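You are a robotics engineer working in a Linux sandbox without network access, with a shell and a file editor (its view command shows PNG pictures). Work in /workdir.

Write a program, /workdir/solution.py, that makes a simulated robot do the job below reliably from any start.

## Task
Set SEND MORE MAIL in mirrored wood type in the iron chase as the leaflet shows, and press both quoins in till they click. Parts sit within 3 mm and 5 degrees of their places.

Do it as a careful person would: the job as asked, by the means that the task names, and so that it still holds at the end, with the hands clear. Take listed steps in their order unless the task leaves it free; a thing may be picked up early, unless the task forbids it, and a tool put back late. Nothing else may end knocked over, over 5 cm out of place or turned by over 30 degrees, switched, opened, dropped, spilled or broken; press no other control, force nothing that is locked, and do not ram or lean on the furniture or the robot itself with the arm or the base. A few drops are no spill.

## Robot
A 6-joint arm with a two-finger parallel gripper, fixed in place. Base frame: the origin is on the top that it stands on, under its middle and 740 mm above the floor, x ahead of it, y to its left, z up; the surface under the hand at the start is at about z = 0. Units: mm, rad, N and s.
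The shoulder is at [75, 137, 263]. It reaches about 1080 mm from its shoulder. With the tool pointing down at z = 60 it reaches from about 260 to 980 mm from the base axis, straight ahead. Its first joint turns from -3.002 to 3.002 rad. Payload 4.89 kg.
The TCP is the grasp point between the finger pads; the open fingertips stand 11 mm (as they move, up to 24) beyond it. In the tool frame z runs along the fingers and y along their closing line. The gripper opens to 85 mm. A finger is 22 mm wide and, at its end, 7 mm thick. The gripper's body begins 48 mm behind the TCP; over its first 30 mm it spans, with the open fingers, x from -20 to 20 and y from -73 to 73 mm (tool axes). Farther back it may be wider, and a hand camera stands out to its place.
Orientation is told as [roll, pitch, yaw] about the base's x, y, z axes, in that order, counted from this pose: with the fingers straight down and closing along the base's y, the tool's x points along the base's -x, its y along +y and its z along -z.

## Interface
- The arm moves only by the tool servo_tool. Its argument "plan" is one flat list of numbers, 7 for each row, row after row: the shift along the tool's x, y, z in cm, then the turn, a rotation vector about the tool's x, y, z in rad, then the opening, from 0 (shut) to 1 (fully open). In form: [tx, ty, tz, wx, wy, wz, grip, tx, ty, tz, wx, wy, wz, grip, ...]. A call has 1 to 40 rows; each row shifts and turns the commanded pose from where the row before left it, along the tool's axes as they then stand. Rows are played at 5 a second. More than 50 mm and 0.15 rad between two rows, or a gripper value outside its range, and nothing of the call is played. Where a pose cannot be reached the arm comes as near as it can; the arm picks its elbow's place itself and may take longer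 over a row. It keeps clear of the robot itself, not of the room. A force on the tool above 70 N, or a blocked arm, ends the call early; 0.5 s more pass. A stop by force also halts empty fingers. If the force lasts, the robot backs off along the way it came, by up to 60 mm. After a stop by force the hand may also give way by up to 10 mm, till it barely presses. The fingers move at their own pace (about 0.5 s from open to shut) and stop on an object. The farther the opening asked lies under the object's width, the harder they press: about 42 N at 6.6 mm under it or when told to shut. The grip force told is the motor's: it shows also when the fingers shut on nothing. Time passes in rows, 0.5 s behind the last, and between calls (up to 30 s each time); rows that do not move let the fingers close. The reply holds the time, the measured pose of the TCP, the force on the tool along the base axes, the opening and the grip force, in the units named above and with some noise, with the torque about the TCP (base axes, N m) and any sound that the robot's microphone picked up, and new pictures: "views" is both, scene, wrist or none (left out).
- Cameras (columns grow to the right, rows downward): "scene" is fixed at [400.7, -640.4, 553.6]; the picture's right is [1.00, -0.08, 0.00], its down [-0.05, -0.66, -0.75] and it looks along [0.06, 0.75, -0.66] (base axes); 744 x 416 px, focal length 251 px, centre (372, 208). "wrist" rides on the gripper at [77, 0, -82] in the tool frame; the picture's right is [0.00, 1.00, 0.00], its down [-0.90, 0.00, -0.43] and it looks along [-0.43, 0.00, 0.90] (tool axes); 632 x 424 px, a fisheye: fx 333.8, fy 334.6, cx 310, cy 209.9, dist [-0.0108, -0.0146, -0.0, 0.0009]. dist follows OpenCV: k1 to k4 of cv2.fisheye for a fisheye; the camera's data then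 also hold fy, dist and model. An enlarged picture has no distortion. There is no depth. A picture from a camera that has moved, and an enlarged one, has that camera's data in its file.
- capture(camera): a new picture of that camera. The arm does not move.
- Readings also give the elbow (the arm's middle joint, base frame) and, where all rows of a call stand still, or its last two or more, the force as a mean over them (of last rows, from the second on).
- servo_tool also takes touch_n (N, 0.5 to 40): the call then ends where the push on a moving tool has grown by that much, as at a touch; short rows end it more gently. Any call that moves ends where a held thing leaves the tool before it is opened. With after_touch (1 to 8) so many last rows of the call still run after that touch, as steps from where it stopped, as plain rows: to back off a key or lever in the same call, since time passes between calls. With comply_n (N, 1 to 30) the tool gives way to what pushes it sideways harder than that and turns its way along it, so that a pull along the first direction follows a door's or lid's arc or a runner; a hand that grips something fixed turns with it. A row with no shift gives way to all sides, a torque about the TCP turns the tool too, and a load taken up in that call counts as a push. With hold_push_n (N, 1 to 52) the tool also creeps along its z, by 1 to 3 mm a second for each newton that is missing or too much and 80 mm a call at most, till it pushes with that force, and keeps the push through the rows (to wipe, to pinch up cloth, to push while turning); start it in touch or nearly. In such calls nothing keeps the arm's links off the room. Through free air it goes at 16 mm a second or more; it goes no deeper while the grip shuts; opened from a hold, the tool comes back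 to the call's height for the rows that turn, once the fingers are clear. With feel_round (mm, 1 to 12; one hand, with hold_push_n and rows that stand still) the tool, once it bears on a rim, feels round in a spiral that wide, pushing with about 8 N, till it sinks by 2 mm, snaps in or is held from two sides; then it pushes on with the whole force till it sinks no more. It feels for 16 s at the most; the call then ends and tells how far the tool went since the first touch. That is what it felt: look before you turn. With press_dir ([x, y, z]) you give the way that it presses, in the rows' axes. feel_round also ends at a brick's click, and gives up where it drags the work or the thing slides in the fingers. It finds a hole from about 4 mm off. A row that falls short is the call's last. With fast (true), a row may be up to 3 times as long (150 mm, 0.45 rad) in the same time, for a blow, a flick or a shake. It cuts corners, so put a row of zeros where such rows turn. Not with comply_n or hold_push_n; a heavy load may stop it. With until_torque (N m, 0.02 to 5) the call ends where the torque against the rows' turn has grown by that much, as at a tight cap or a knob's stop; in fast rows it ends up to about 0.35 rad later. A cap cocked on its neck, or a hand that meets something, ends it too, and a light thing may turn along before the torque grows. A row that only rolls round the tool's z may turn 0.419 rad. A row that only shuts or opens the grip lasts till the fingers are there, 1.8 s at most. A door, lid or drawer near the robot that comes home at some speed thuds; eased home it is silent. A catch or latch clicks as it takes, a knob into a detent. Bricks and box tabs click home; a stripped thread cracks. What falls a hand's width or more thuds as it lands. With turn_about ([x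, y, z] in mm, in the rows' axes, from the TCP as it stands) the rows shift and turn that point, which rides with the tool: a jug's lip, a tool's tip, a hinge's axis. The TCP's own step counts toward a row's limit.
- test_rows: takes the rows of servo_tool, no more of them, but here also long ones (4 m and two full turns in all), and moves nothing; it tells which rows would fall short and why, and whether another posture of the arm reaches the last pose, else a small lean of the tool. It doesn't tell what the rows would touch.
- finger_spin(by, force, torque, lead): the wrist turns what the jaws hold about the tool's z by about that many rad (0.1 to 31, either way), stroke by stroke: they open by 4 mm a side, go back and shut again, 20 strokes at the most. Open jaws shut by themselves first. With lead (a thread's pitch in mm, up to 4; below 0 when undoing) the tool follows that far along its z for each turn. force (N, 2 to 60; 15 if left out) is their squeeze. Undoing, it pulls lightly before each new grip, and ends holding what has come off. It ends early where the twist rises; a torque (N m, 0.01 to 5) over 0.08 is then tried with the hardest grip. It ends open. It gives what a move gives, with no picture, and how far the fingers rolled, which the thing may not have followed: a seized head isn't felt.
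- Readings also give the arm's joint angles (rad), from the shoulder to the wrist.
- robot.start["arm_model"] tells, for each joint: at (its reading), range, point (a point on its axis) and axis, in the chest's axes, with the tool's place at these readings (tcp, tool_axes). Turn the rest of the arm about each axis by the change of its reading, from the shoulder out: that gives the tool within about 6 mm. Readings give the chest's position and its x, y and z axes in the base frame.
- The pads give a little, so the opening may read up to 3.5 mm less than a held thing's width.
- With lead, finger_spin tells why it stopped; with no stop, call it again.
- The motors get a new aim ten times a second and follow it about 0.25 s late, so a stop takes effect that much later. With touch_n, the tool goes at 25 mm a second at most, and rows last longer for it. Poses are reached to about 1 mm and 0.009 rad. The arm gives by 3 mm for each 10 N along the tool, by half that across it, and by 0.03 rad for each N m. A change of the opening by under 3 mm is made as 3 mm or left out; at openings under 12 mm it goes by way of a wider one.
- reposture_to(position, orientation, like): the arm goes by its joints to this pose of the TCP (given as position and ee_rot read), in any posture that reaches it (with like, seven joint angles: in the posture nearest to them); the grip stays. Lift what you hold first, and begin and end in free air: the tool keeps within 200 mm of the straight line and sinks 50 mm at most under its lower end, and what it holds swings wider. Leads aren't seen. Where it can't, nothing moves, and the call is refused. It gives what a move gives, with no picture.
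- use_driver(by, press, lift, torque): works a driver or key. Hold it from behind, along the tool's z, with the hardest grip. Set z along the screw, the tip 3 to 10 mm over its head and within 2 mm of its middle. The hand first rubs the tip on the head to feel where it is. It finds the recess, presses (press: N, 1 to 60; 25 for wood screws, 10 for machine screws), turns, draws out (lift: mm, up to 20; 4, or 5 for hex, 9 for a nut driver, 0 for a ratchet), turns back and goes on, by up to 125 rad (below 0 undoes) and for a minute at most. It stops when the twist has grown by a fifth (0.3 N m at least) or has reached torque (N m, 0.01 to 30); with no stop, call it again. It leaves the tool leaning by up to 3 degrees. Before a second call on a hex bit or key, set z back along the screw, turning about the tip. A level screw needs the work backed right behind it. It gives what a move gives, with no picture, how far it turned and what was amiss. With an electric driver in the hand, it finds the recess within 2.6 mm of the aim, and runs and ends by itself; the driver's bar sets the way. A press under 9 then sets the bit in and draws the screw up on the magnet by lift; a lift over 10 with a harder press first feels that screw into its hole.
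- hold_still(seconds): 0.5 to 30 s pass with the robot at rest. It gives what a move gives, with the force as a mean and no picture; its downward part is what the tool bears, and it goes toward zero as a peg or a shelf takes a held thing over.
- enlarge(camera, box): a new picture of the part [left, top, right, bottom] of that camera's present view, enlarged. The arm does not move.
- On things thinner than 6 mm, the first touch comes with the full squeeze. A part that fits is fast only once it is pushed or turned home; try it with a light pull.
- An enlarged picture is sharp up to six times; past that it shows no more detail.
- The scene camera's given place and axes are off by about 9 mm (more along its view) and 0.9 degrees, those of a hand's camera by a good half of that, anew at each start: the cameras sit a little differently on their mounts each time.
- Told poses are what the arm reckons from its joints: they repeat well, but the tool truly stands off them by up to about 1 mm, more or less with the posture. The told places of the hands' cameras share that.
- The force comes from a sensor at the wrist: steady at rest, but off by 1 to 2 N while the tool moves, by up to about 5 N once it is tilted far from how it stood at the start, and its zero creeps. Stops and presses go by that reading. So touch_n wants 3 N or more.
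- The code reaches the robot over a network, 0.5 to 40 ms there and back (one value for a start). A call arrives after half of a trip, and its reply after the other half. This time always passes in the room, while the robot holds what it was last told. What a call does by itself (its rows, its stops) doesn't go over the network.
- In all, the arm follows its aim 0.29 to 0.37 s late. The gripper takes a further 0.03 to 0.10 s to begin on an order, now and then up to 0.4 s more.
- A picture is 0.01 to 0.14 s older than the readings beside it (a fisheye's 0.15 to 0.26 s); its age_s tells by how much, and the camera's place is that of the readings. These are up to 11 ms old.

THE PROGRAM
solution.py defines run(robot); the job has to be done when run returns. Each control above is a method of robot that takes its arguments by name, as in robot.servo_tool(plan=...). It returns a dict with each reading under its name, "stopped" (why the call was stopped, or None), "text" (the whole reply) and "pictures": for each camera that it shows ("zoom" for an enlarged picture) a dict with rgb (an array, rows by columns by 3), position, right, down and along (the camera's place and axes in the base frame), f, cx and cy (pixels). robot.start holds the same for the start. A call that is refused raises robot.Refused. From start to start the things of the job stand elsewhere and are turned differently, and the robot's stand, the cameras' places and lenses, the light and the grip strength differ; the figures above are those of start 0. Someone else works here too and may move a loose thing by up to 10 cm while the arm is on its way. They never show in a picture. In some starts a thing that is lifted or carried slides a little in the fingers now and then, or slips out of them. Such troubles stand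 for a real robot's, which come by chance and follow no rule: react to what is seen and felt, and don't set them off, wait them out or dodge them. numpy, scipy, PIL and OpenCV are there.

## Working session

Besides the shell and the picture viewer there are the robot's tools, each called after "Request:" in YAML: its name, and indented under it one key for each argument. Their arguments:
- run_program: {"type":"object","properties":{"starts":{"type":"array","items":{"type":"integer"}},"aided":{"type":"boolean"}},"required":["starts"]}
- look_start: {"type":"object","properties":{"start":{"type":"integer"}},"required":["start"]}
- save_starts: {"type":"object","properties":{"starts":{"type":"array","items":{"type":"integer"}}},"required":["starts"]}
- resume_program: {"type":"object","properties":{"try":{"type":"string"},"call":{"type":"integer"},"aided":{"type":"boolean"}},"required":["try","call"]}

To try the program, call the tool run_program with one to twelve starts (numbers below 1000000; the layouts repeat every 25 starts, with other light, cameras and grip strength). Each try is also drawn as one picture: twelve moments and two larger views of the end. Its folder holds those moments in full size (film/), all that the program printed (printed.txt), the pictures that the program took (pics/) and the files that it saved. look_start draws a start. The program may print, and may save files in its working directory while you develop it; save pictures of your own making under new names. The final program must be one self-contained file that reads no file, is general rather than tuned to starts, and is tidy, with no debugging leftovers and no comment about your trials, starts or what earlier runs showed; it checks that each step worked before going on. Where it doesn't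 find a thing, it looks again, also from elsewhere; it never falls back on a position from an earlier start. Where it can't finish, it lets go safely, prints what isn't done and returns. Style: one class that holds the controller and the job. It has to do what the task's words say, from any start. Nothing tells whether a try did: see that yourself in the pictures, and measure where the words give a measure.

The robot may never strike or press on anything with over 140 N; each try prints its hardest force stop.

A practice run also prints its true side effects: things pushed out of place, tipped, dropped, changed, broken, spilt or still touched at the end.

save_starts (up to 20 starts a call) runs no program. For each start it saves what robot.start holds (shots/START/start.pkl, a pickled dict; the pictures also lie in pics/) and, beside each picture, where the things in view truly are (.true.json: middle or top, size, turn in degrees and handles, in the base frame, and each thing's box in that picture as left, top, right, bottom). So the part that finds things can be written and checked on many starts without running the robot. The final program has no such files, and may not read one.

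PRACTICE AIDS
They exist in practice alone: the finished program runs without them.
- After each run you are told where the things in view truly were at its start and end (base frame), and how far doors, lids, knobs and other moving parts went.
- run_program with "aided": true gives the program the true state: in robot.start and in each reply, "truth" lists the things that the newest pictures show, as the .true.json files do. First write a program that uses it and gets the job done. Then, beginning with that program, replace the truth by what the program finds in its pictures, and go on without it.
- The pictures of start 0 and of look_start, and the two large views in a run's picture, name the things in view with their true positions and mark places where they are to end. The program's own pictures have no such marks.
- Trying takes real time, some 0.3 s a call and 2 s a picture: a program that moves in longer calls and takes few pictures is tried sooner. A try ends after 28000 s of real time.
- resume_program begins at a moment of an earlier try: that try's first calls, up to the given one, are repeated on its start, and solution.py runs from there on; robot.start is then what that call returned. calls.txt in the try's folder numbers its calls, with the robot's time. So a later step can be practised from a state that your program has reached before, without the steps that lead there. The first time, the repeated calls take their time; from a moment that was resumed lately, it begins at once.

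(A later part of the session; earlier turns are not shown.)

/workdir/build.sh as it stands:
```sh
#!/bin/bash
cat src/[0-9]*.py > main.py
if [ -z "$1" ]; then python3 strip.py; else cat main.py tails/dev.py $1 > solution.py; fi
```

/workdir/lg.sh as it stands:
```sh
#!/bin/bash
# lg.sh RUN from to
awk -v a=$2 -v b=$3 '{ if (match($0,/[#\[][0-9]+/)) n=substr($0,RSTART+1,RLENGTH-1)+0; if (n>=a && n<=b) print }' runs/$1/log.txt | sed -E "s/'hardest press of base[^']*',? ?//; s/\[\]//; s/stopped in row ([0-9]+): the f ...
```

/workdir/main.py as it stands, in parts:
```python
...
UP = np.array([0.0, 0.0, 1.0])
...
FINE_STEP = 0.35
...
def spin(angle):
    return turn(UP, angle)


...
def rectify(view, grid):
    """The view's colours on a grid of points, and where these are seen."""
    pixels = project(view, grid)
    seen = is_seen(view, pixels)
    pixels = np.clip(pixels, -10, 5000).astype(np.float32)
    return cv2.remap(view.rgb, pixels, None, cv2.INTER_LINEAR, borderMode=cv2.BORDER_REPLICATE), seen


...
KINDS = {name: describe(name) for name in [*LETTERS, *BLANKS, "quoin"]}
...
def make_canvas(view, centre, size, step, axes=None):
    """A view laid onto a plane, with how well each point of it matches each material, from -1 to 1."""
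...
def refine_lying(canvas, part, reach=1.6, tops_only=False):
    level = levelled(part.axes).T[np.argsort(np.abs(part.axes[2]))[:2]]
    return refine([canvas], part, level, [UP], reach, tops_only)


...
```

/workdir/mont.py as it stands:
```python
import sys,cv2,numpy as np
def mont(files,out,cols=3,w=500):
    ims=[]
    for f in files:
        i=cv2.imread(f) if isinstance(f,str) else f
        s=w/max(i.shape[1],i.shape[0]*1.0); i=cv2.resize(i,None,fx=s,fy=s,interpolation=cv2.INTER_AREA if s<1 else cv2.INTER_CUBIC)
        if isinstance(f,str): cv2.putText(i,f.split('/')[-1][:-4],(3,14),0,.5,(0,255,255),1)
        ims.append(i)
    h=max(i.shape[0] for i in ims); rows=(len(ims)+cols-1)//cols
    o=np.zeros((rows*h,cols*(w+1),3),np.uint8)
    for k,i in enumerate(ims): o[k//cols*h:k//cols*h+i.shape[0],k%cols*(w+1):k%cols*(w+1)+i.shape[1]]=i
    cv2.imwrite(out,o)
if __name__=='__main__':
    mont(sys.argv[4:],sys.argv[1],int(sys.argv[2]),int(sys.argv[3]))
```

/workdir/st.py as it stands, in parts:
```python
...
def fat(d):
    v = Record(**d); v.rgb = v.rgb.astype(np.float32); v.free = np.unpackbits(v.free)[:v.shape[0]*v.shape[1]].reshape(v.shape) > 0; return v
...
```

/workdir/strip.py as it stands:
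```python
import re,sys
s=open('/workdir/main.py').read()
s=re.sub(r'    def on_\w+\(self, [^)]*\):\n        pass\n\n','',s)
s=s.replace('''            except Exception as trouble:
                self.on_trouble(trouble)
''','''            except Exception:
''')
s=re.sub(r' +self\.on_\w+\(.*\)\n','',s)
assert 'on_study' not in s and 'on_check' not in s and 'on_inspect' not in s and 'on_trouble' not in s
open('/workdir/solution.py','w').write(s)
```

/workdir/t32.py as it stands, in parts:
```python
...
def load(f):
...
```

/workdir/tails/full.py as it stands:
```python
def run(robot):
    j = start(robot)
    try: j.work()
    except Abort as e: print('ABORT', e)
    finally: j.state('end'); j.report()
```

View /workdir/runs/045_start35/film.png

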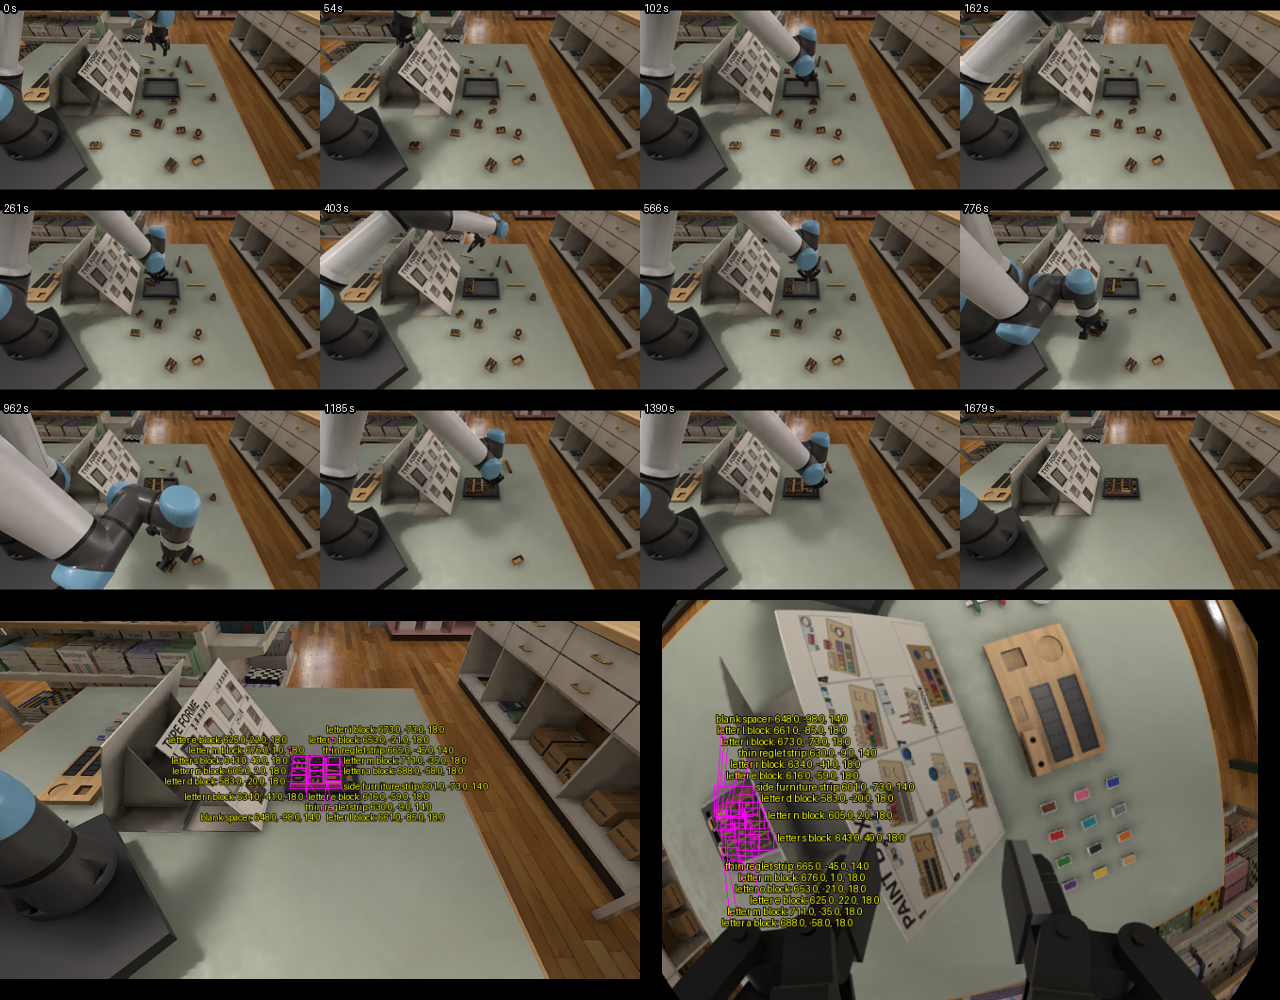

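```bash
cd /workdir && cat > t38.py <<'E'
from st import *
import glob
rows = []
for run in ('045_start35', '045_start25', '045_start27'):
    seen = {}
    for f in sorted(glob.glob(f'runs/{run}/d*_insp.pkl')):
        d = pickle.load(open(f, 'rb')); n = d['part'].kind.name
        if n in ('N', 'O', 'I', 'S') : seen[n] = d
    row = []
    for n in 'NOIS':
        d = seen[n]; v = fat(d['view']); p = d['part']; p.kind = KINDS[n]
        c = make_canvas(v, p.centre + 8 * UP, 110, FINE_STEP, d['chase'].axes @ spin(0.3)); p = refine_lying(c, p, 3.2, True)
        xs = np.arange(-22, 22, 0.2); ys = np.arange(26, -26, -0.2)
        pts = p.centre + 13 * UP + xs[None, :, None] * p.axes[:, 0] + ys[:, None, None] * p.axes[:, 1]
        rgb, _ = rectify(v, pts); im = np.clip(rgb * 1.6, 0, 255).astype(np.uint8)[:, :, ::-1]
        row += [im, im[::-1, ::-1]]
    rows.append(np.hstack(row))
cv2.imwrite('v/a.png', np.vstack(rows))
E
python3 t38.py
```

```text
(no output)
```

View /workdir/v/a.png

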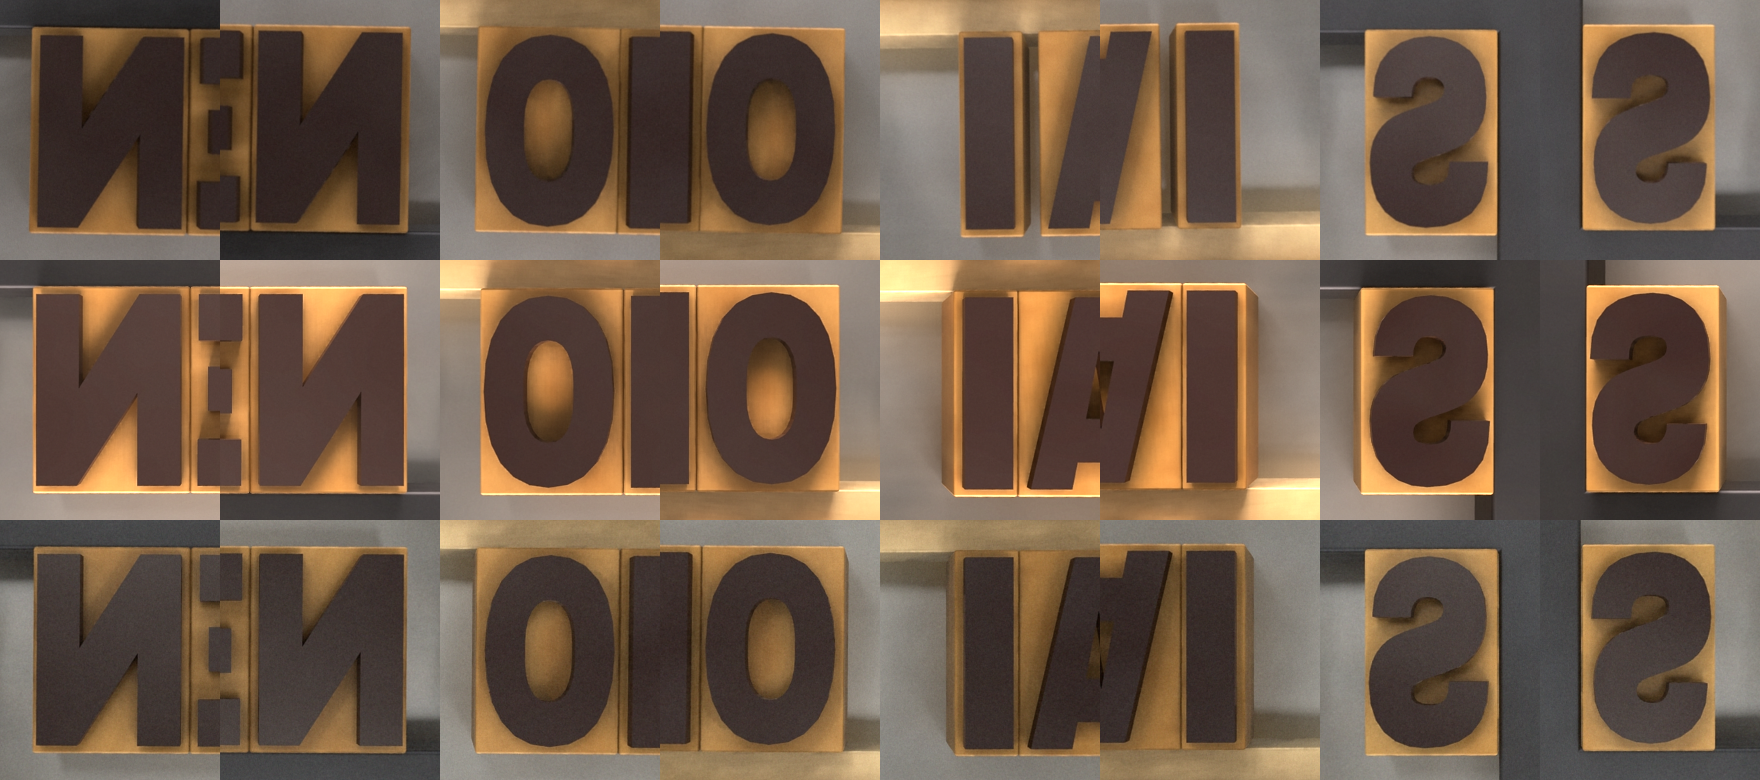

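```bash
cd /workdir && cp -r src src_ctx9a && ./build.sh tails/full.py && du -sh runs && df -h . | tail -1
```

```text
9.7G	runs
/dev/vda        252G   12G   71G  14% /
```

Request:
run_program:
  starts: [55,56,57,58,59,60]
  aided: true

```text
start 55: the program ran to its end; ended at 1237 s after 770 calls; force stops 0; side effects: none; picture: runs/046_start55/film.png
truly, at the start (base frame, mm): side furniture strip middle [716.0, 144.0, 8.0], turned -135.0 degrees; letter s block middle [606.0, -256.0, 12.0], turned -129.0 degrees; letter e block middle [800.0, -184.0, 12.0], turned -19.0 degrees; letter n block middle [421.0, -411.0, 12.0], turned 141.0 degrees; letter d block middle [827.0, 42.0, 12.0], turned 109.0 degrees; thin reglet strip middle [735.0, 409.0, 4.0], turned -132.0 degrees; letter m block middle [460.0, -67.0, 12.0], turned -175.0 degrees; letter o block middle [426.0, -198.0, 12.0], turned -156.0 degrees; letter r block middle [506.0, -313.0, 12.0], turned 99.0 degrees; letter e block middle [728.0, -141.0, 12.0], turned 40.0 degrees; thin reglet strip middle [1048.0, 94.0, 4.0], turned 3.0 degrees; letter m block middle [259.0, -60.0, 12.0], turned 2.0 degrees; letter a block middle [572.0, -111.0, 12.0], turned -41.0 degrees; letter i block middle [314.0, -148.0, 12.0], turned 74.0 degrees; letter l block middle [667.0, -162.0, 12.0], turned -116.0 degrees; blank spacer middle [937.0, 115.0, 8.0], turned 178.0 degrees
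truly, at the end (base frame, mm): side furniture strip middle [601.0, -3.0, 14.0], turned -135.0 degrees; letter s block middle [643.0, 110.0, 18.0], turned 45.0 degrees; letter e block middle [616.0, 12.0, 18.0], turned 45.0 degrees; letter n block middle [605.0, 72.0, 18.0], turned -135.0 degrees; letter d block middle [583.0, 50.0, 18.0], turned 45.0 degrees; thin reglet strip middle [630.0, 62.0, 14.0], turned -135.0 degrees; letter m block middle [711.0, 36.0, 18.0], turned 45.0 degrees; letter o block middle [653.0, 49.0, 18.0], turned -135.0 degrees; letter r block middle [634.0, 30.0, 18.0], turned 45.0 degrees; letter e block middle [625.0, 92.0, 18.0], turned 45.0 degrees; thin reglet strip middle [665.0, 26.0, 14.0], turned 45.0 degrees; letter m block middle [676.0, 72.0, 18.0], turned 45.0 degrees; letter a block middle [688.0, 13.0, 18.0], turned 45.0 degrees; letter i block middle [673.0, -2.0, 18.0], turned 45.0 degrees; letter l block middle [661.0, -15.0, 18.0], turned 45.0 degrees; blank spacer middle [648.0, -27.0, 14.0], turned -135.0 degrees
354 the E was not gripped properly
The forme is set, and both quoins have clicked home.
16 checked; off: n>N -1.7,-0.8,180 | m>M -1.8,-0.3,-0 | thin>regl -1.8,-0.0,-0 tilt180 | a>A -1.8,-0.3,-0 | l>L -1.7,-0.9,-0
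leans 0 drags 5

start 56: the program ran to its end; ended at 2148 s after 1501 calls; force stops 0; side effects: paints leaflet was pushed out of place; picture: runs/046_start56/film.png
truly, at the start (base frame, mm): letter s block middle [833.0, -245.0, 12.0], turned 30.0 degrees; letter e block middle [404.0, -181.0, 12.0], turned -81.0 degrees; letter n block middle [509.0, -300.0, 12.0], turned 77.0 degrees; letter d block middle [514.0, -392.0, 12.0], turned 12.0 degrees; thin reglet strip middle [856.0, 177.0, 4.0], turned 80.0 degrees; letter m block middle [316.0, -334.0, 12.0], turned 59.0 degrees; letter o block middle [389.0, -373.0, 12.0], turned 56.0 degrees; letter r block middle [613.0, -211.0, 12.0], turned 126.0 degrees; letter e block middle [668.0, -293.0, 12.0], turned 98.0 degrees; thin reglet strip middle [962.0, -100.0, 4.0], turned -59.0 degrees; letter m block middle [554.0, -182.0, 12.0], turned -85.0 degrees; letter a block middle [436.0, -257.0, 12.0], turned 94.0 degrees; letter i block middle [605.0, -346.0, 12.0], turned 62.0 degrees; letter l block middle [707.0, -407.0, 12.0], turned 62.0 degrees; blank spacer middle [905.0, 328.0, 8.0], turned -61.0 degrees; foot furniture strip middle [1020.0, 112.0, 8.0], turned 19.0 degrees
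truly, at the end (base frame, mm): side furniture strip middle [637.0, -109.0, 14.0], turned -135.0 degrees; letter s block middle [678.0, 4.0, 18.0], turned 45.0 degrees; letter e block middle [660.0, -14.0, 18.0], turned 45.0 degrees; letter n block middle [640.0, -34.0, 18.0], turned 45.0 degrees; letter d block middle [618.0, -56.0, 18.0], turned 45.0 degrees; thin reglet strip middle [665.0, -44.0, 14.0], turned -135.0 degrees; letter m block middle [711.0, -34.0, 18.0], turned 45.0 degrees; letter o block middle [688.0, -57.0, 18.0], turned 45.0 degrees; letter r block middle [669.0, -76.0, 18.0], turned 45.0 degrees; letter e block middle [651.0, -94.0, 18.0], turned 45.0 degrees; thin reglet strip middle [701.0, -80.0, 14.0], turned 45.0 degrees; letter m block middle [747.0, -70.0, 18.0], turned 45.0 degrees; letter a block middle [724.0, -93.0, 18.0], turned 45.0 degrees; letter i block middle [708.0, -108.0, 18.0], turned 45.0 degrees; letter l block middle [696.0, -121.0, 18.0], turned 45.0 degrees; blank spacer middle [683.0, -133.0, 14.0], turned -135.0 degrees
123 the E is no longer where it was
714 the arm was stopped on its way: stopped in row 7: the held thing left 
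1285 the quoin could not be set
ABORT call cap
16 checked; off: side>S 283.5,168.7,149 | m>M -1.1,-1.7,-0
leans 0 drags 4

start 57: the program ran to its end; ended at 1330 s after 770 calls; force stops 0; side effects: none; picture: runs/046_start57/film.png
truly, at the start (base frame, mm): side furniture strip middle [511.0, 324.0, 8.0], turned -37.0 degrees; letter s block middle [797.0, -327.0, 12.0], turned 38.0 degrees; letter e block middle [694.0, -394.0, 12.0], turned 31.0 degrees; letter n block middle [906.0, 40.0, 12.0], turned 128.0 degrees; letter d block middle [741.0, -183.0, 12.0], turned 7.0 degrees; thin reglet strip middle [295.0, 155.0, 4.0], turned 36.0 degrees; letter m block middle [823.0, 119.0, 12.0], turned 47.0 degrees; letter o block middle [937.0, -38.0, 12.0], turned -81.0 degrees; letter r block middle [875.0, -163.0, 12.0], turned 44.0 degrees; letter e block middle [956.0, -208.0, 12.0], turned 38.0 degrees; thin reglet strip middle [775.0, 232.0, 4.0], turned -117.0 degrees; letter m block middle [1040.0, -176.0, 12.0], turned -31.0 degrees; letter a block middle [834.0, -279.0, 12.0], turned -141.0 degrees; letter i block middle [1006.0, -286.0, 12.0], turned -98.0 degrees; letter l block middle [776.0, -109.0, 12.0], turned 95.0 degrees; blank spacer middle [553.0, 88.0, 8.0], turned -53.0 degrees
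truly, at the end (base frame, mm): side furniture strip middle [675.0, -71.0, 14.0], turned -45.0 degrees; letter s block middle [561.0, -29.0, 18.0], turned 135.0 degrees; letter e block middle [660.0, -56.0, 18.0], turned 135.0 degrees; letter n block middle [599.0, -67.0, 18.0], turned 135.0 degrees; letter d block middle [621.0, -89.0, 18.0], turned 135.0 degrees; thin reglet strip middle [646.0, -7.0, 14.0], turned 135.0 degrees; letter m block middle [600.0, 4.0, 18.0], turned 135.0 degrees; letter o block middle [623.0, -19.0, 18.0], turned -45.0 degrees; letter r block middle [642.0, -38.0, 18.0], turned 135.0 degrees; letter e block middle [579.0, -47.0, 18.0], turned 135.0 degrees; thin reglet strip middle [610.0, -42.0, 14.0], turned -45.0 degrees; letter m block middle [636.0, 40.0, 18.0], turned 135.0 degrees; letter a block middle [659.0, 17.0, 18.0], turned 135.0 degrees; letter i block middle [674.0, 1.0, 18.0], turned -45.0 degrees; letter l block middle [686.0, -11.0, 18.0], turned 135.0 degrees; blank spacer middle [699.0, -24.0, 14.0], turned -45.0 degrees
276 the M slipped out of the fingers
659 the arm was stopped on its way: stopped in row 17: the held thing left
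The forme is set, and both quoins have clicked home.
16 checked; off: 
leans 0 drags 3

start 58: the program ran to its end; ended at 1626 s after 916 calls; force stops 0; side effects: none; picture: runs/046_start58/film.png
truly, at the start (base frame, mm): side furniture strip middle [1061.0, -62.0, 8.0], turned -2.0 degrees; letter s block middle [414.0, -406.0, 12.0], turned 158.0 degrees; letter e block middle [487.0, -462.0, 12.0], turned 112.0 degrees; letter n block middle [523.0, -147.0, 12.0], turned 65.0 degrees; letter d block middle [294.0, -190.0, 12.0], turned 8.0 degrees; thin reglet strip middle [976.0, 78.0, 4.0], turned 167.0 degrees; letter m block middle [575.0, -218.0, 12.0], turned 9.0 degrees; letter o block middle [660.0, -257.0, 12.0], turned -141.0 degrees; letter r block middle [531.0, -346.0, 12.0], turned 151.0 degrees; letter e block middle [900.0, -199.0, 12.0], turned 156.0 degrees; thin reglet strip middle [895.0, -3.0, 4.0], turned 49.0 degrees; letter m block middle [782.0, -423.0, 12.0], turned 1.0 degrees; letter a block middle [780.0, -291.0, 12.0], turned -142.0 degrees; letter i block middle [594.0, -388.0, 12.0], turned -96.0 degrees; letter l block middle [445.0, -326.0, 12.0], turned 59.0 degrees; blank spacer middle [772.0, 211.0, 8.0], turned 77.0 degrees
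truly, at the end (base frame, mm): side furniture strip middle [636.0, -109.0, 14.0], turned 45.0 degrees; letter s block middle [678.0, 4.0, 18.0], turned 45.0 degrees; letter e block middle [660.0, -14.0, 18.0], turned 45.0 degrees; letter n block middle [640.0, -34.0, 18.0], turned 45.0 degrees; letter d block middle [618.0, -56.0, 18.0], turned 45.0 degrees; thin reglet strip middle [665.0, -44.0, 14.0], turned -135.0 degrees; letter m block middle [747.0, -70.0, 18.0], turned 45.0 degrees; letter o block middle [688.0, -57.0, 18.0], turned -135.0 degrees; letter r block middle [669.0, -76.0, 18.0], turned 45.0 degrees; letter e block middle [651.0, -94.0, 18.0], turned 45.0 degrees; thin reglet strip middle [701.0, -80.0, 14.0], turned 45.0 degrees; letter m block middle [711.0, -34.0, 18.0], turned 45.0 degrees; letter a block middle [724.0, -93.0, 18.0], turned 45.0 degrees; letter i block middle [708.0, -108.0, 18.0], turned -135.0 degrees; letter l block middle [696.0, -121.0, 18.0], turned 45.0 degrees; blank spacer middle [683.0, -133.0, 14.0], turned 45.0 degrees
101 the S is no longer where it was
607 the side strip is no longer where it was
635 the side strip is no longer where it was
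664 the side strip is no longer where it was
692 the side strip is no longer where it was
719 the side strip is no longer where it was
The forme is set, and both quoins have clicked home.
16 checked; off: 
leans 3 drags 10

start 59: the program ran to its end; ended at 1308 s after 772 calls; force stops 0; side effects: none; picture: runs/046_start59/film.png
truly, at the start (base frame, mm): side furniture strip middle [536.0, -560.0, 8.0], turned -4.0 degrees; letter s block middle [242.0, -642.0, 12.0], turned -72.0 degrees; letter e block middle [390.0, -702.0, 12.0], turned 98.0 degrees; letter n block middle [248.0, -787.0, 12.0], turned -98.0 degrees; letter d block middle [305.0, -565.0, 12.0], turned -169.0 degrees; thin reglet strip middle [708.0, -370.0, 4.0], turned 74.0 degrees; letter m block middle [421.0, -770.0, 12.0], turned 109.0 degrees; letter o block middle [212.0, -538.0, 12.0], turned 107.0 degrees; letter r block middle [315.0, -680.0, 12.0], turned 101.0 degrees; letter e block middle [15.0, -420.0, 12.0], turned -141.0 degrees; thin reglet strip middle [777.0, -543.0, 4.0], turned 93.0 degrees; letter m block middle [125.0, -314.0, 12.0], turned -113.0 degrees; letter a block middle [88.0, -596.0, 12.0], turned 169.0 degrees; letter i block middle [100.0, -402.0, 12.0], turned -133.0 degrees; letter l block middle [170.0, -620.0, 12.0], turned 105.0 degrees; blank spacer middle [764.0, -663.0, 8.0], turned -9.0 degrees
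truly, at the end (base frame, mm): side furniture strip middle [373.0, -527.0, 14.0], turned -180.0 degrees; letter s block middle [483.0, -476.0, 18.0], turned 0.0 degrees; letter e block middle [394.0, -527.0, 18.0], turned 0.0 degrees; letter n block middle [429.0, -476.0, 18.0], turned 0.0 degrees; letter d block middle [398.0, -476.0, 18.0], turned 0.0 degrees; thin reglet strip middle [439.0, -502.0, 14.0], turned 0.0 degrees; letter m block middle [478.0, -577.0, 18.0], turned 0.0 degrees; letter o block middle [446.0, -527.0, 18.0], turned -180.0 degrees; letter r block middle [419.0, -527.0, 18.0], turned 0.0 degrees; letter e block middle [457.0, -476.0, 18.0], turned 0.0 degrees; thin reglet strip middle [439.0, -552.0, 14.0], turned -180.0 degrees; letter m block middle [478.0, -527.0, 18.0], turned 0.0 degrees; letter a block middle [446.0, -577.0, 18.0], turned 0.0 degrees; letter i block middle [424.0, -577.0, 18.0], turned -180.0 degrees; letter l block middle [407.0, -577.0, 18.0], turned 0.0 degrees; blank spacer middle [389.0, -577.0, 14.0], turned 0.0 degrees
272 the arm was stopped on its way: stopped in row 6: the held thing left 
635 the quoin slipped out of the fingers
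The forme is set, and both quoins have clicked home.
16 checked; off: 
leans 0 drags 3

start 60: the program ran to its end; ended at 1178 s after 734 calls; force stops 0; side effects: none; picture: runs/046_start60/film.png
truly, at the start (base frame, mm): side furniture strip middle [953.0, -19.0, 8.0], turned -37.0 degrees; letter s block middle [202.0, -112.0, 12.0], turned 47.0 degrees; letter e block middle [439.0, -112.0, 12.0], turned -81.0 degrees; letter n block middle [624.0, -174.0, 12.0], turned -135.0 degrees; letter d block middle [700.0, 137.0, 12.0], turned 42.0 degrees; thin reglet strip middle [831.0, -176.0, 4.0], turned -46.0 degrees; letter m block middle [468.0, -220.0, 12.0], turned 121.0 degrees; letter o block middle [558.0, -382.0, 12.0], turned 109.0 degrees; letter r block middle [360.0, -183.0, 12.0], turned 37.0 degrees; letter e block middle [517.0, -317.0, 12.0], turned 54.0 degrees; thin reglet strip middle [835.0, 300.0, 4.0], turned -65.0 degrees; letter m block middle [375.0, -387.0, 12.0], turned 99.0 degrees; letter a block middle [809.0, -307.0, 12.0], turned -64.0 degrees; letter i block middle [570.0, -217.0, 12.0], turned -114.0 degrees; letter l block middle [465.0, -448.0, 12.0], turned 69.0 degrees; blank spacer middle [794.0, 84.0, 8.0], turned -144.0 degrees
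truly, at the end (base frame, mm): side furniture strip middle [601.0, -74.0, 14.0], turned 45.0 degrees; letter s block middle [643.0, 40.0, 18.0], turned 45.0 degrees; letter e block middle [616.0, -59.0, 18.0], turned 45.0 degrees; letter n block middle [605.0, 2.0, 18.0], turned -135.0 degrees; letter d block middle [583.0, -20.0, 18.0], turned 45.0 degrees; thin reglet strip middle [665.0, -45.0, 14.0], turned -135.0 degrees; letter m block middle [711.0, -35.0, 18.0], turned 45.0 degrees; letter o block middle [653.0, -21.0, 18.0], turned -135.0 degrees; letter r block middle [633.0, -41.0, 18.0], turned 45.0 degrees; letter e block middle [625.0, 22.0, 18.0], turned 45.0 degrees; thin reglet strip middle [630.0, -9.0, 14.0], turned 45.0 degrees; letter m block middle [676.0, 1.0, 18.0], turned 45.0 degrees; letter a block middle [688.0, -58.0, 18.0], turned 45.0 degrees; letter i block middle [673.0, -73.0, 18.0], turned -135.0 degrees; letter l block middle [661.0, -85.0, 18.0], turned 45.0 degrees; blank spacer middle [648.0, -98.0, 14.0], turned -135.0 degrees
104 the S is no longer where it was
The forme is set, and both quoins have clicked home.
16 checked; off: 
leans 0 drags 3
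```

```bash
cd /workdir; ./lg.sh 046_start56 680 760 200; grep -E "STUDY|note" runs/046_start56/log.txt | awk -F'[][]' '$2>714' | sed 's/  */ /g' | cut -c1-230 | head -40
```

```text
 #680 t1167 rows6 T [-210.5 -35.8 27. ] F [2.1, 0.6, 1.8] op 36.0 45.3 ['STOP6
 #681 t1168 rows1 [-210.5 -35.8 27. ] F [2.0, 0.6, 1.6] op 50.1 0.1 
 #682 t1169 rows2 [-210.5 -35.8 27. ] F [1.8, 0.5, 1.3] op 50.1 0.1 
[682] note quoin at [-210.3 -53.1 7. ] up [0. -0. 1.] yaw 0.3 q 0.00
 #683 t1171 rows4 [-210.2 3.6 65.9] F [1.4, 0.9, 0.2] op 50.1 0.0 
[683] grip quoin at [-210.3 -53.1 7. ] up [0. -0. 1.] yaw 0.3 q 0.00 (array([-40.6, 0. , 0. , 94.2]), 0.0, np.float64(32.0), None) 0.0s
 #684 t1176 rows24 [-210.8 -53.1 96.7] F [0.9, 0.5, -0.1] op 32.0 0.1 
 #685 enlarge
[685] note quoin at [-210.5 -52.2 7. ] up [0. -0. 1.] yaw 0.3 q 0.55
 #686 t1177 rows1 [-210.4 -52.7 68. ] F [0.4, 0.8, 0.4] op 32.0 0.2 
 #687 t1179 rows6 T [-210.1 -52.4 41.3] F [0.4, 0.6, -0.2] op 32.0 0.1 
 #688 t1180 rows1 [-210.2 -52.5 41.5] F [0.6, 0.1, 0.8] op 12.0 33.3 
 #689 t1181 rows2 [-210.2 -52.5 41.5] F [0.5, 0.0, 1.0] op 12.0 33.3 
 #690 t1183 rows3 [-210.2 -51.9 76.9] F [0.6, 1.0, -0.6] op 12.0 33.1 
 #691 t1186 rows11 [34. -79.8 83.2] F [-0.1, 1.1, -1.5] op 12.0 33.1 
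 #692 t1186 rows1 [34. -79.8 78.8] F [0.3, 0.6, -0.9] op 12.0 33.7 
 #693 t1187 rows1 [34.1 -79.6 68.3] F [-0.1, 1.1, -0.5] op 12.0 33.5 
 #694 t1190 rows8 T [34. -80.1 52.4] F [0.2, 0.9, 0.1] op 12.0 33.5 
 #695 t1191 rows1 [34. -80.1 52.3] F [0.2, 0.7, 0.7] op 16.0 0.1 
 #696 t1192 rows2 [34. -80.1 52.3] F [0.1, 0.7, 0.8] op 16.0 0.1 
 #697 t1193 rows2 [34.2 -79.4 65.6] F [0.5, 0.7, -0.6] op 16.0 0.0 
 #698 t1195 rows6 [-22.1 -80.5 76.5] F [0.8, 0.6, 0.2] op 16.0 0.1 
 #699 enlarge
[699] INSPECT quoin off [0.3 -0.2 0. ] yaw 0.6 q 0.79
[699] FILL 18 quoin
[699] grip quoin at [242.4 -300.2 9. ] up [0. 1. 0.] yaw -70.4 q 0.78 None 0.6s
[699] DRAG [238.8 -294.1 41.4] [-26.8 64.7 0. ] [-14.4 28.6 0. 90. ]
 #700 t1212 rows13 [238.5 -294.7 78. ] F [1.4, 1.0, 0.9] op 0.0 35.1 
 #701 t1214 rows6 T [238.5 -294.6 48.8] F [0.8, 1.1, 1.1] op 0.0 35.6 
 #702 t1216 rows6 T [238.8 -294.7 41.1] F [2.3, 1.2, 1.7] op 0.0 35.6 ['STOP6
 #703 t1217 rows1 [238.7 -294.6 41.1] F [1.2, 1.7, 2.9] op 0.0 35.4 
 #704 t1221 rows18 T [211.7 -231.1 41. ] F [3.8, -0.7, 3.8] op 0.0 35.3 
 #705 t1222 rows2 [211.3 -230.4 90.3] F [1.3, 0.6, 0.1] op 0.0 35.6 
[705] note quoin at [214.9 -236.5 9. ] up [0. 1. 0.] yaw -70.4 q 0.78
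 #706 enlarge
[706] note quoin at [213.6 -235.4 9. ] up [0. 1. 0.] yaw -70.4 q 0.87
[706] grip quoin at [213.6 -235.4 9. ] up [0. 1. 0.] yaw -70.4 q 0.87 (array([-25.7, -0.3, 45. , 89.5]), np.float64(-0.7853981633974483), np.float64(50.0), array([-198.1, -40.6, 25.6])) 0.1s
 #707 t1227 rows17 [159.6 -254.4 64.1] F [4.2, 0.8, -1.5] op 50.1 0.1 
 #708 enlarge
[708] note quoin at [214.2 -234.8 9. ] up [0. 1. 0.] yaw -71.6 q 0.86
 #709 t1228 rows1 [179. -246.3 44.5] F [2.8, 1.5, -0.5] op 50.1 0.2 
 #710 t1230 rows6 T [196.6 -240.5 25.6] F [3.5, 1.5, -0.8] op 50.1 0.0 
 #711 t1231 rows1 [196.6 -240.5 25.8] F [3.9, 1.6, -0.8] op 36.0 45.2 
 #712 t1232 rows2 [196.6 -240.5 25.8] F [3.6, 1.4, -1.0] op 36.0 45.1 
 #713 t1234 rows3 [196.8 -240.3 62. ] F [4.2, 1.1, -1.6] op 36.0 45.4 
 #714 t1236 rows24 [99. -190.9 83.2] F [1.6, 1.8, -0.9] op 26.8 0.1 ['stopped in row 7: the held thing left the tool; the commanded pose is now the measured one']
[714] TROUBLE the arm was stopped on its way: stopped in row 7: the held thing left the tool; the commanded pose is now the measured one
 #715 t1237 rows3 [99.2 -190.9 83. ] F [1.5, 1.3, -0.8] op 26.8 0.1 
[715] FILL 18 quoin
 #716 t1240 rows14 [32.4 -222.7 343.1] F [1.1, 1.4, -0.8] op 85.2 0.0 
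 #717 capture
 #718 enlarge
 #719 enlarge
 #720 enlarge
 #721 enlarge
 #722 enlarge
 #723 enlarge
 #724 t1244 rows12 [249.1 -54.4 335.2] F [1.7, 0.4, -0.1] op 85.2 0.0 
 #725 capture
 #726 enlarge
 #727 enlarge
 #728 enlarge
 #729 enlarge
 #730 enlarge
 #731 enlarge
 #732 enlarge
 #733 t1252 rows20 [-374.3 -145.6 343.5] F [1.5, 0.4, -0.6] op 85.2 0.2 
 #734 capture
 #735 enlarge
 #736 t1256 rows16 [-158.4 260. 343.2] F [1.4, 0.8, -0.8] op 85.2 0.0 
 #737 capture
 #738 enlarge
 #739 enlarge
 #740 enlarge
 #741 t1262 rows21 [21.4 -307.2 320.3] F [1.0, 0.2, 1.1] op 85.2 0.1 
 #742 capture
 #743 enlarge
 #744 enlarge
 #745 enlarge
 #746 enlarge
 #747 t1268 rows21 [484.7 186.1 319.6] F [1.3, 0.5, -0.6] op 85.2 0.0 
 #748 capture
 #749 enlarge
 #750 enlarge
 #751 enlarge
 #752 enlarge
 #753 t1276 rows33 [-562.2 -245.5 346.3] F [0.0, 0.8, 0.3] op 85.2 0.1 
 #754 capture
 #755 enlarge
 #756 enlarge
 #757 t1282 rows26 [-590.9 215. 346.9] F [1.6, 1.5, -0.7] op 85.2 0.1 
 #758 capture
 #759 t1288 rows24 [142.5 9.2 343.2] F [1.3, 0.7, -1.1] op 85.2 0.1 
 #760 capture
[847] STUDY quoin at [184.3 157. 9. ] up [0. 1. 0.] yaw 159.4 q 0.53 -> None None None
[1065] STUDY quoin at [180.9 151. 15. ] up [ 0. 0. -1.] yaw -24.1 q 0.37 -> None None None
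[1118] STUDY quoin at [ 134.7 -214.9 15. ] up [ 0. 0. -1.] yaw -45.3 q 0.74 -> None None None
[1312] STUDY quoin at [184.4 157.9 9. ] up [0. 1. 0.] yaw 157.6 q 0.54 -> None None None
[1445] STUDY quoin at [182. 150.9 15. ] up [ 0. 0. -1.] yaw -26.9 q 0.37 -> None None None
```

View /workdir/runs/046_start56/film.png

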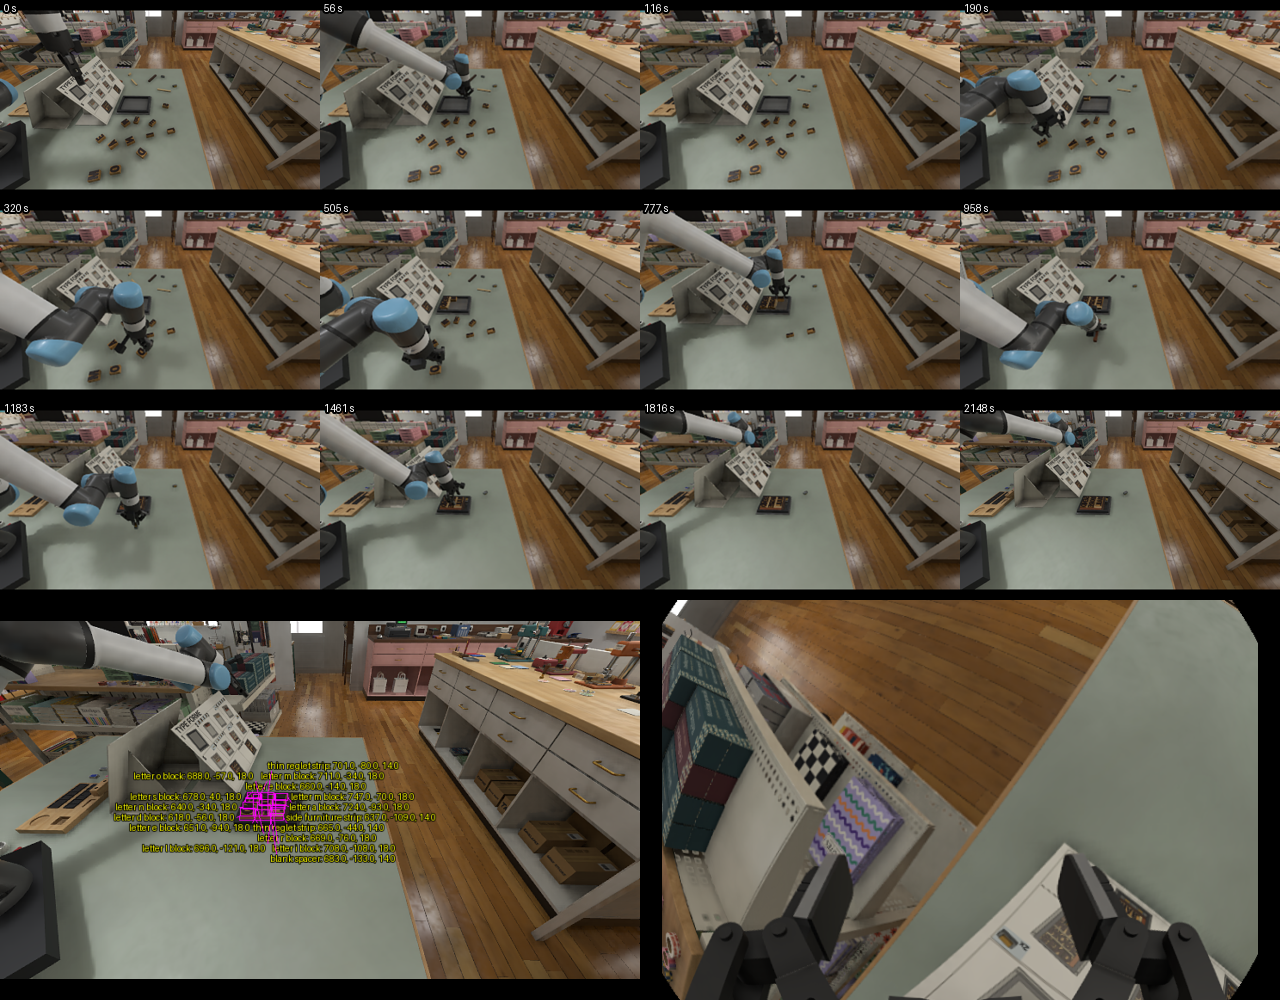

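```bash
cd /workdir && ls runs/046_start56/pics | wc -l; ls runs/046_start56/pics | head -5; ls runs/046_start56/pics | tail -5; python3 st.py runs/046_start56/d1118_study.pkl; python3 t37.py runs/046_start56/d1118_study.pkl | sed 's/np.float64//g; s/array//g; s/  */ /g'
```

```text
1516
000_scene.json
000_scene.png
000_wrist.json
000_wrist.png
004_wrist.json
996_zoom.png
997_zoom.json
997_zoom.png
999_wrist.json
999_wrist.pngTraceback (most recent call last):
  File "/workdir/t37.py", line 18, in <module>
    o = d['part']; o.kind = kind; print('old', D(rated(cs, o)))
                   ^^^^^^
AttributeError: 'NoneType' object has no attribute 'kind' and no __dict__ for setting new attributes
```

View /workdir/v/a.png

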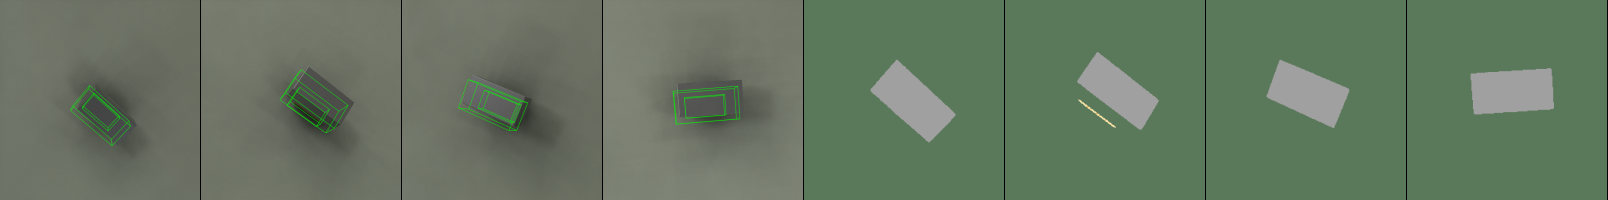

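```bash
cd /workdir && ./lg.sh 046_start58 585 770 210 | grep -v -E "#[0-9]+ (enlarge|capture)" | cut -c1-200 | head -90; python3 st.py runs/046_start58/d06*_lose.pkl runs/046_start58/d07*_lose.pkl
```

```text
 #585 t994 rows1 [2.2 280.8 263.9] F [0.8, -1.0, -0.4] op 2.7 38.4 
 #586 t995 rows2 [2.2 280.8 263.9] F [0.8, -1.0, -0.6] op 2.7 38.2 
 #587 t1004 rows40 T [201.7 279. 264.1] F [-0.1, -0.7, -1.3] op 2.7 38.5 
 #588 t1005 rows1 [201.7 279. 264. ] F [0.3, -0.6, -1.5] op 44.9 0.1 
 #589 t1007 rows4 [201.5 306. 312.3] F [0.8, -1.6, -1.8] op 44.9 0.0 
 #590 t1011 rows17 [236. 149.8 483.3] F [0.1, 0.7, -1.0] op 44.9 0.1 
[591] STAND True [198.2 127.2 0.4] -> [198.2 127.9 0.4] -0.4 room 217.0
 #592 t1020 rows40 [40.3 380.1 308.6] F [-0.8, 1.9, -1.3] op 44.9 0.0 
 #593 t1020 rows1 [39.4 378.9 309. ] F [-0.4, 1.9, -0.9] op 44.9 0.1 
 #594 t1023 rows11 T [38.8 404.1 264.2] F [-0.9, 1.6, -1.3] op 44.9 0.0 
 #595 t1025 rows1 [38.8 403.8 264.4] F [-0.7, 1.1, -0.3] op 2.7 38.6 
 #596 t1026 rows2 [38.8 403.8 264.5] F [-1.1, 1.6, -1.0] op 2.7 38.7 
 #597 t1030 rows17 T [119.2 402.9 264.5] F [-2.6, 0.8, -1.2] op 2.7 39.0 
 #598 t1031 rows1 [119.2 402.9 264.4] F [-1.7, 1.5, -1.2] op 44.9 0.0 
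 #599 t1032 rows4 [118.8 375.7 312.4] F [-0.5, 2.1, -1.6] op 44.9 0.0 
 #600 t1037 rows18 [178.6 520.9 481.7] F [0.3, -0.5, -1.4] op 44.9 0.0 
[601] STAND True [119.9 556.3 0. ] -> [120.9 554.2 0. ] 179.3 room 92.0
[601] grip side strip at [276.4 -248.3 8. ] up [0. 0. 1.] yaw -46.2 q 0.83 None 0.4s
[601] DRAG [274.9 -246. 41.8] [0. 160. 0.] [-11.2 28.6 0. 0. ]
 #602 t1066 rows29 [268.4 -247.9 78.2] F [0.6, 0.1, -1.0] op 0.0 34.7 
 #603 t1069 rows7 T [275.1 -245.8 50.6] F [1.2, -0.2, -1.0] op 0.0 34.3 ['the upper arm leant on something, up to 15 N']
 #604 t1069 rows1 [275.6 -246.1 50. ] F [0.9, -0.1, -1.2] op 0.0 34.4 ['the upper arm leant on something, up to 22 N']
 #605 t1078 rows40 T [275.9 -86.8 48.3] F [1.5, -0.2, -0.8] op 0.0 34.1 ['the upper arm leant on something, up to 22 N']
 #606 t1079 rows2 [275.9 -86.8 99.2] F [0.6, 0.3, -0.9] op 0.0 35.1 
[606] note side strip at [277.4 -89.1 8. ] up [0. 0. 1.] yaw -46.2 q 0.83
[607] TROUBLE the side strip is no longer where it was
 #608 t1081 rows3 [275.9 -86.8 99.2] F [0.7, 0.2, -1.2] op 0.0 35.2 
[608] FILL 15 side strip
 #609 t1084 rows16 [237.6 -71.2 349.7] F [0.7, 0.5, -0.9] op 84.7 0.0 
 #621 t1096 rows31 [251. -199.5 177.9] F [0.7, 0.3, -0.7] op 84.7 0.0 
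 #623 t1099 rows10 [274.7 -143.6 151.4] F [0.5, -0.7, -1.2] op 84.7 0.0 
 #625 t1103 rows14 [239. -170.6 163.5] F [0.8, -0.3, -0.8] op 84.7 0.0 
 #627 t1107 rows13 [251.1 -200.2 178. ] F [0.8, 0.7, -1.0] op 84.7 0.1 
[628] STUDY side strip at [275.4 -248.6 8. ] up [0. 0. 1.] yaw 133.5 q 0.80 -> side strip at [276.5 -247.9 8. ] up [0. 0. 1.] yaw -46.9 q 0.82 False TRUE side furn [277. -248.7 8.4] yaw -47 tilt 0 siz
[628] note side strip at [276.5 -247.9 8. ] up [0. 0. 1.] yaw -46.9 q 0.82
[628] grip side strip at [276.5 -247.9 8. ] up [0. 0. 1.] yaw -46.9 q 0.82 None 0.4s
[628] DRAG [270.9 -239.7 38.2] [0. 160. 0.] [-11.2 37.2 0. -90. ]
 #629 t1138 rows18 [271. -239.8 74.1] F [0.8, -0.9, -0.5] op 0.0 34.5 
 #630 t1140 rows6 T [270.9 -239.5 45.4] F [0.9, 0.2, -1.1] op 0.0 35.0 
 #631 t1142 rows6 T [271. -239.5 37.8] F [1.0, -0.7, 0.3] op 0.0 34.8 ['STOP6
 #632 t1143 rows1 [271. -239.5 37.8] F [0.7, -0.5, 1.9] op 0.0 34.5 
 #633 t1152 rows40 T [270.5 -81.9 38. ] F [1.1, 0.1, -1.7] op 0.0 34.2 
 #634 t1153 rows2 [270.5 -81.7 88.9] F [1.1, 0.0, -1.6] op 0.0 34.7 
[634] note side strip at [276.1 -90.1 8. ] up [0. 0. 1.] yaw -46.9 q 0.82
[635] TROUBLE the side strip is no longer where it was
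 #636 t1154 rows3 [270.6 -81.8 89. ] F [1.2, -0.4, -1.3] op 0.0 34.4 
[636] FILL 15 side strip
 #637 t1160 rows23 [201.9 -56.8 345.6] F [1.1, 1.5, -0.7] op 84.7 0.1 
 #650 t1170 rows17 [235.9 -150.8 181.2] F [-0.2, 2.0, -1.0] op 84.7 0.2 
 #652 t1174 rows15 [331.3 -32.2 145.1] F [-0.7, -1.4, -1.3] op 84.7 0.1 
 #654 t1180 rows27 [264.1 -102.4 183.9] F [-0.1, 1.2, -1.2] op 84.7 0.0 
 #656 t1185 rows20 [250.2 -85.5 177.5] F [0.1, 0.5, 0.0] op 84.7 0.0 
[657] STUDY side strip at [277.9 -132.3 8. ] up [0. 0. 1.] yaw -41.8 q 0.76 -> side strip at [277.4 -132. 8. ] up [0. 0. 1.] yaw -41.5 q 0.84 False TRUE side furn [277.6 -132. 8.4] yaw -41 tilt 0 size
[657] note side strip at [277.4 -132. 8. ] up [0. 0. 1.] yaw -41.5 q 0.84
[657] DRAG [276.4 -136.3 41.8] [-15.6 15.6 0. ] [-7.3 14.3 0.1 -135.2]
 #658 t1194 rows8 [276.4 -135.9 77. ] F [1.1, 0.8, -0.6] op 0.0 34.6 
 #659 t1196 rows6 T [276.5 -136.2 49.3] F [0.0, 0.0, -0.4] op 0.0 34.5 
 #660 t1198 rows6 T [276.7 -136.1 42. ] F [1.2, 0.5, 0.0] op 0.0 34.3 ['STOP6
 #661 t1198 rows1 [276.7 -136.1 41.9] F [0.8, 0.6, 1.7] op 0.0 34.8 
 #662 t1200 rows6 T [261.3 -121.1 40.9] F [1.1, 0.2, -0.9] op 0.0 34.8 
 #663 t1202 rows2 [261.2 -120.8 92.1] F [1.5, 0.7, -0.9] op 0.0 34.8 
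[663] note side strip at [262.1 -116.5 8. ] up [0. 0. 1.] yaw -41.5 q 0.84
[664] TROUBLE the side strip is no longer where it was
 #665 t1203 rows3 [261.2 -120.8 91.9] F [1.2, 0.8, -1.0] op 0.0 34.7 
[665] FILL 15 side strip
 #666 t1206 rows12 [202.6 -105. 344.4] F [0.7, 0.2, -0.5] op 85.3 0.0 
 #678 t1216 rows19 [236.6 -151. 180.9] F [0.2, 1.9, -1.0] op 85.3 0.1 
 #680 t1219 rows15 [332.1 -33.4 146.2] F [0.0, -1.5, -1.3] op 85.3 0.0 
 #682 t1226 rows27 [265.2 -103.3 184.1] F [0.6, 1.0, -0.5] op 85.3 0.0 
 #684 t1231 rows20 [251. -86.4 177.6] F [0.7, 0.3, -1.1] op 85.3 0.1 
[685] STUDY side strip at [278.9 -133. 8. ] up [0. 0. 1.] yaw -41.8 q 0.83 -> side strip at [278.3 -132.8 8. ] up [0. 0. 1.] yaw -41.1 q 0.84 False TRUE side furn [279. -133.4 8.4] yaw -41 tilt 0 size
[685] note side strip at [278.3 -132.8 8. ] up [0. 0. 1.] yaw -41.1 q 0.84
[685] grip side strip at [278.3 -132.8 8. ] up [0. 0. 1.] yaw -41.1 q 0.84 None 0.4s
[685] DRAG [277.3 -137.1 41.8] [-15.6 15.6 0. ] [-7.3 14.3 0.1 -135.2]
 #686 t1240 rows8 [277.4 -136.5 77. ] F [1.4, 0.4, -0.6] op 0.0 34.4 
 #687 t1242 rows6 T [277.5 -136.7 48. ] F [0.6, 0.7, -0.2] op 0.0 34.5 
 #688 t1244 rows6 T [278.4 -137.1 41.7] F [0.6, 0.7, -0.2] op 0.0 34.0 ['STOP6
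 #689 t1245 rows1 [278.4 -137.1 41.7] F [0.6, 0.8, 1.3] op 0.0 34.2 
 #690 t1247 rows6 T [262.8 -121.3 40.3] F [1.2, 0.7, -1.1] op 0.0 34.7 
 #691 t1248 rows2 [262.6 -121.2 91.8] F [0.9, -0.1, -1.1] op 0.0 35.2 
[691] note side strip at [263.3 -117.1 8. ] up [0. 0. 1.] yaw -41.1 q 0.84
[692] TROUBLE the side strip is no longer where it was
 #693 t1249 rows3 [262.7 -121.3 91.7] F [0.8, 0.1, -1.1] op 0.0 34.3 
[693] FILL 15 side strip
 #694 t1252 rows12 [202.9 -105. 345. ] F [1.3, 1.1, -0.3] op 84.7 0.0 
 #705 t1261 rows16 [238.4 -152.2 180.6] F [0.4, 1.8, -0.4] op 84.7 0.1 
 #707 t1265 rows15 [334.1 -34.4 145.6] F [-0.6, -1.0, -2.0] op 84.7 0.0 
 #709 t1271 rows27 [266.5 -104.6 183.4] F [0.5, 0.9, -0.2] op 84.7 0.1 
 #711 t1276 rows20 [252.8 -87.5 177.7] F [0.5, 0.6, -0.7] op 84.7 0.0 
[712] STUDY side strip at [280.2 -133.9 8. ] up [0. 0. 1.] yaw -41.1 q 0.82 -> side strip at [279.8 -134. 8. ] up [0. 0. 1.] yaw -41.2 q 0.84 False TRUE side furn [279.7 -134.1 8.4] yaw -41 tilt 0 siz
```

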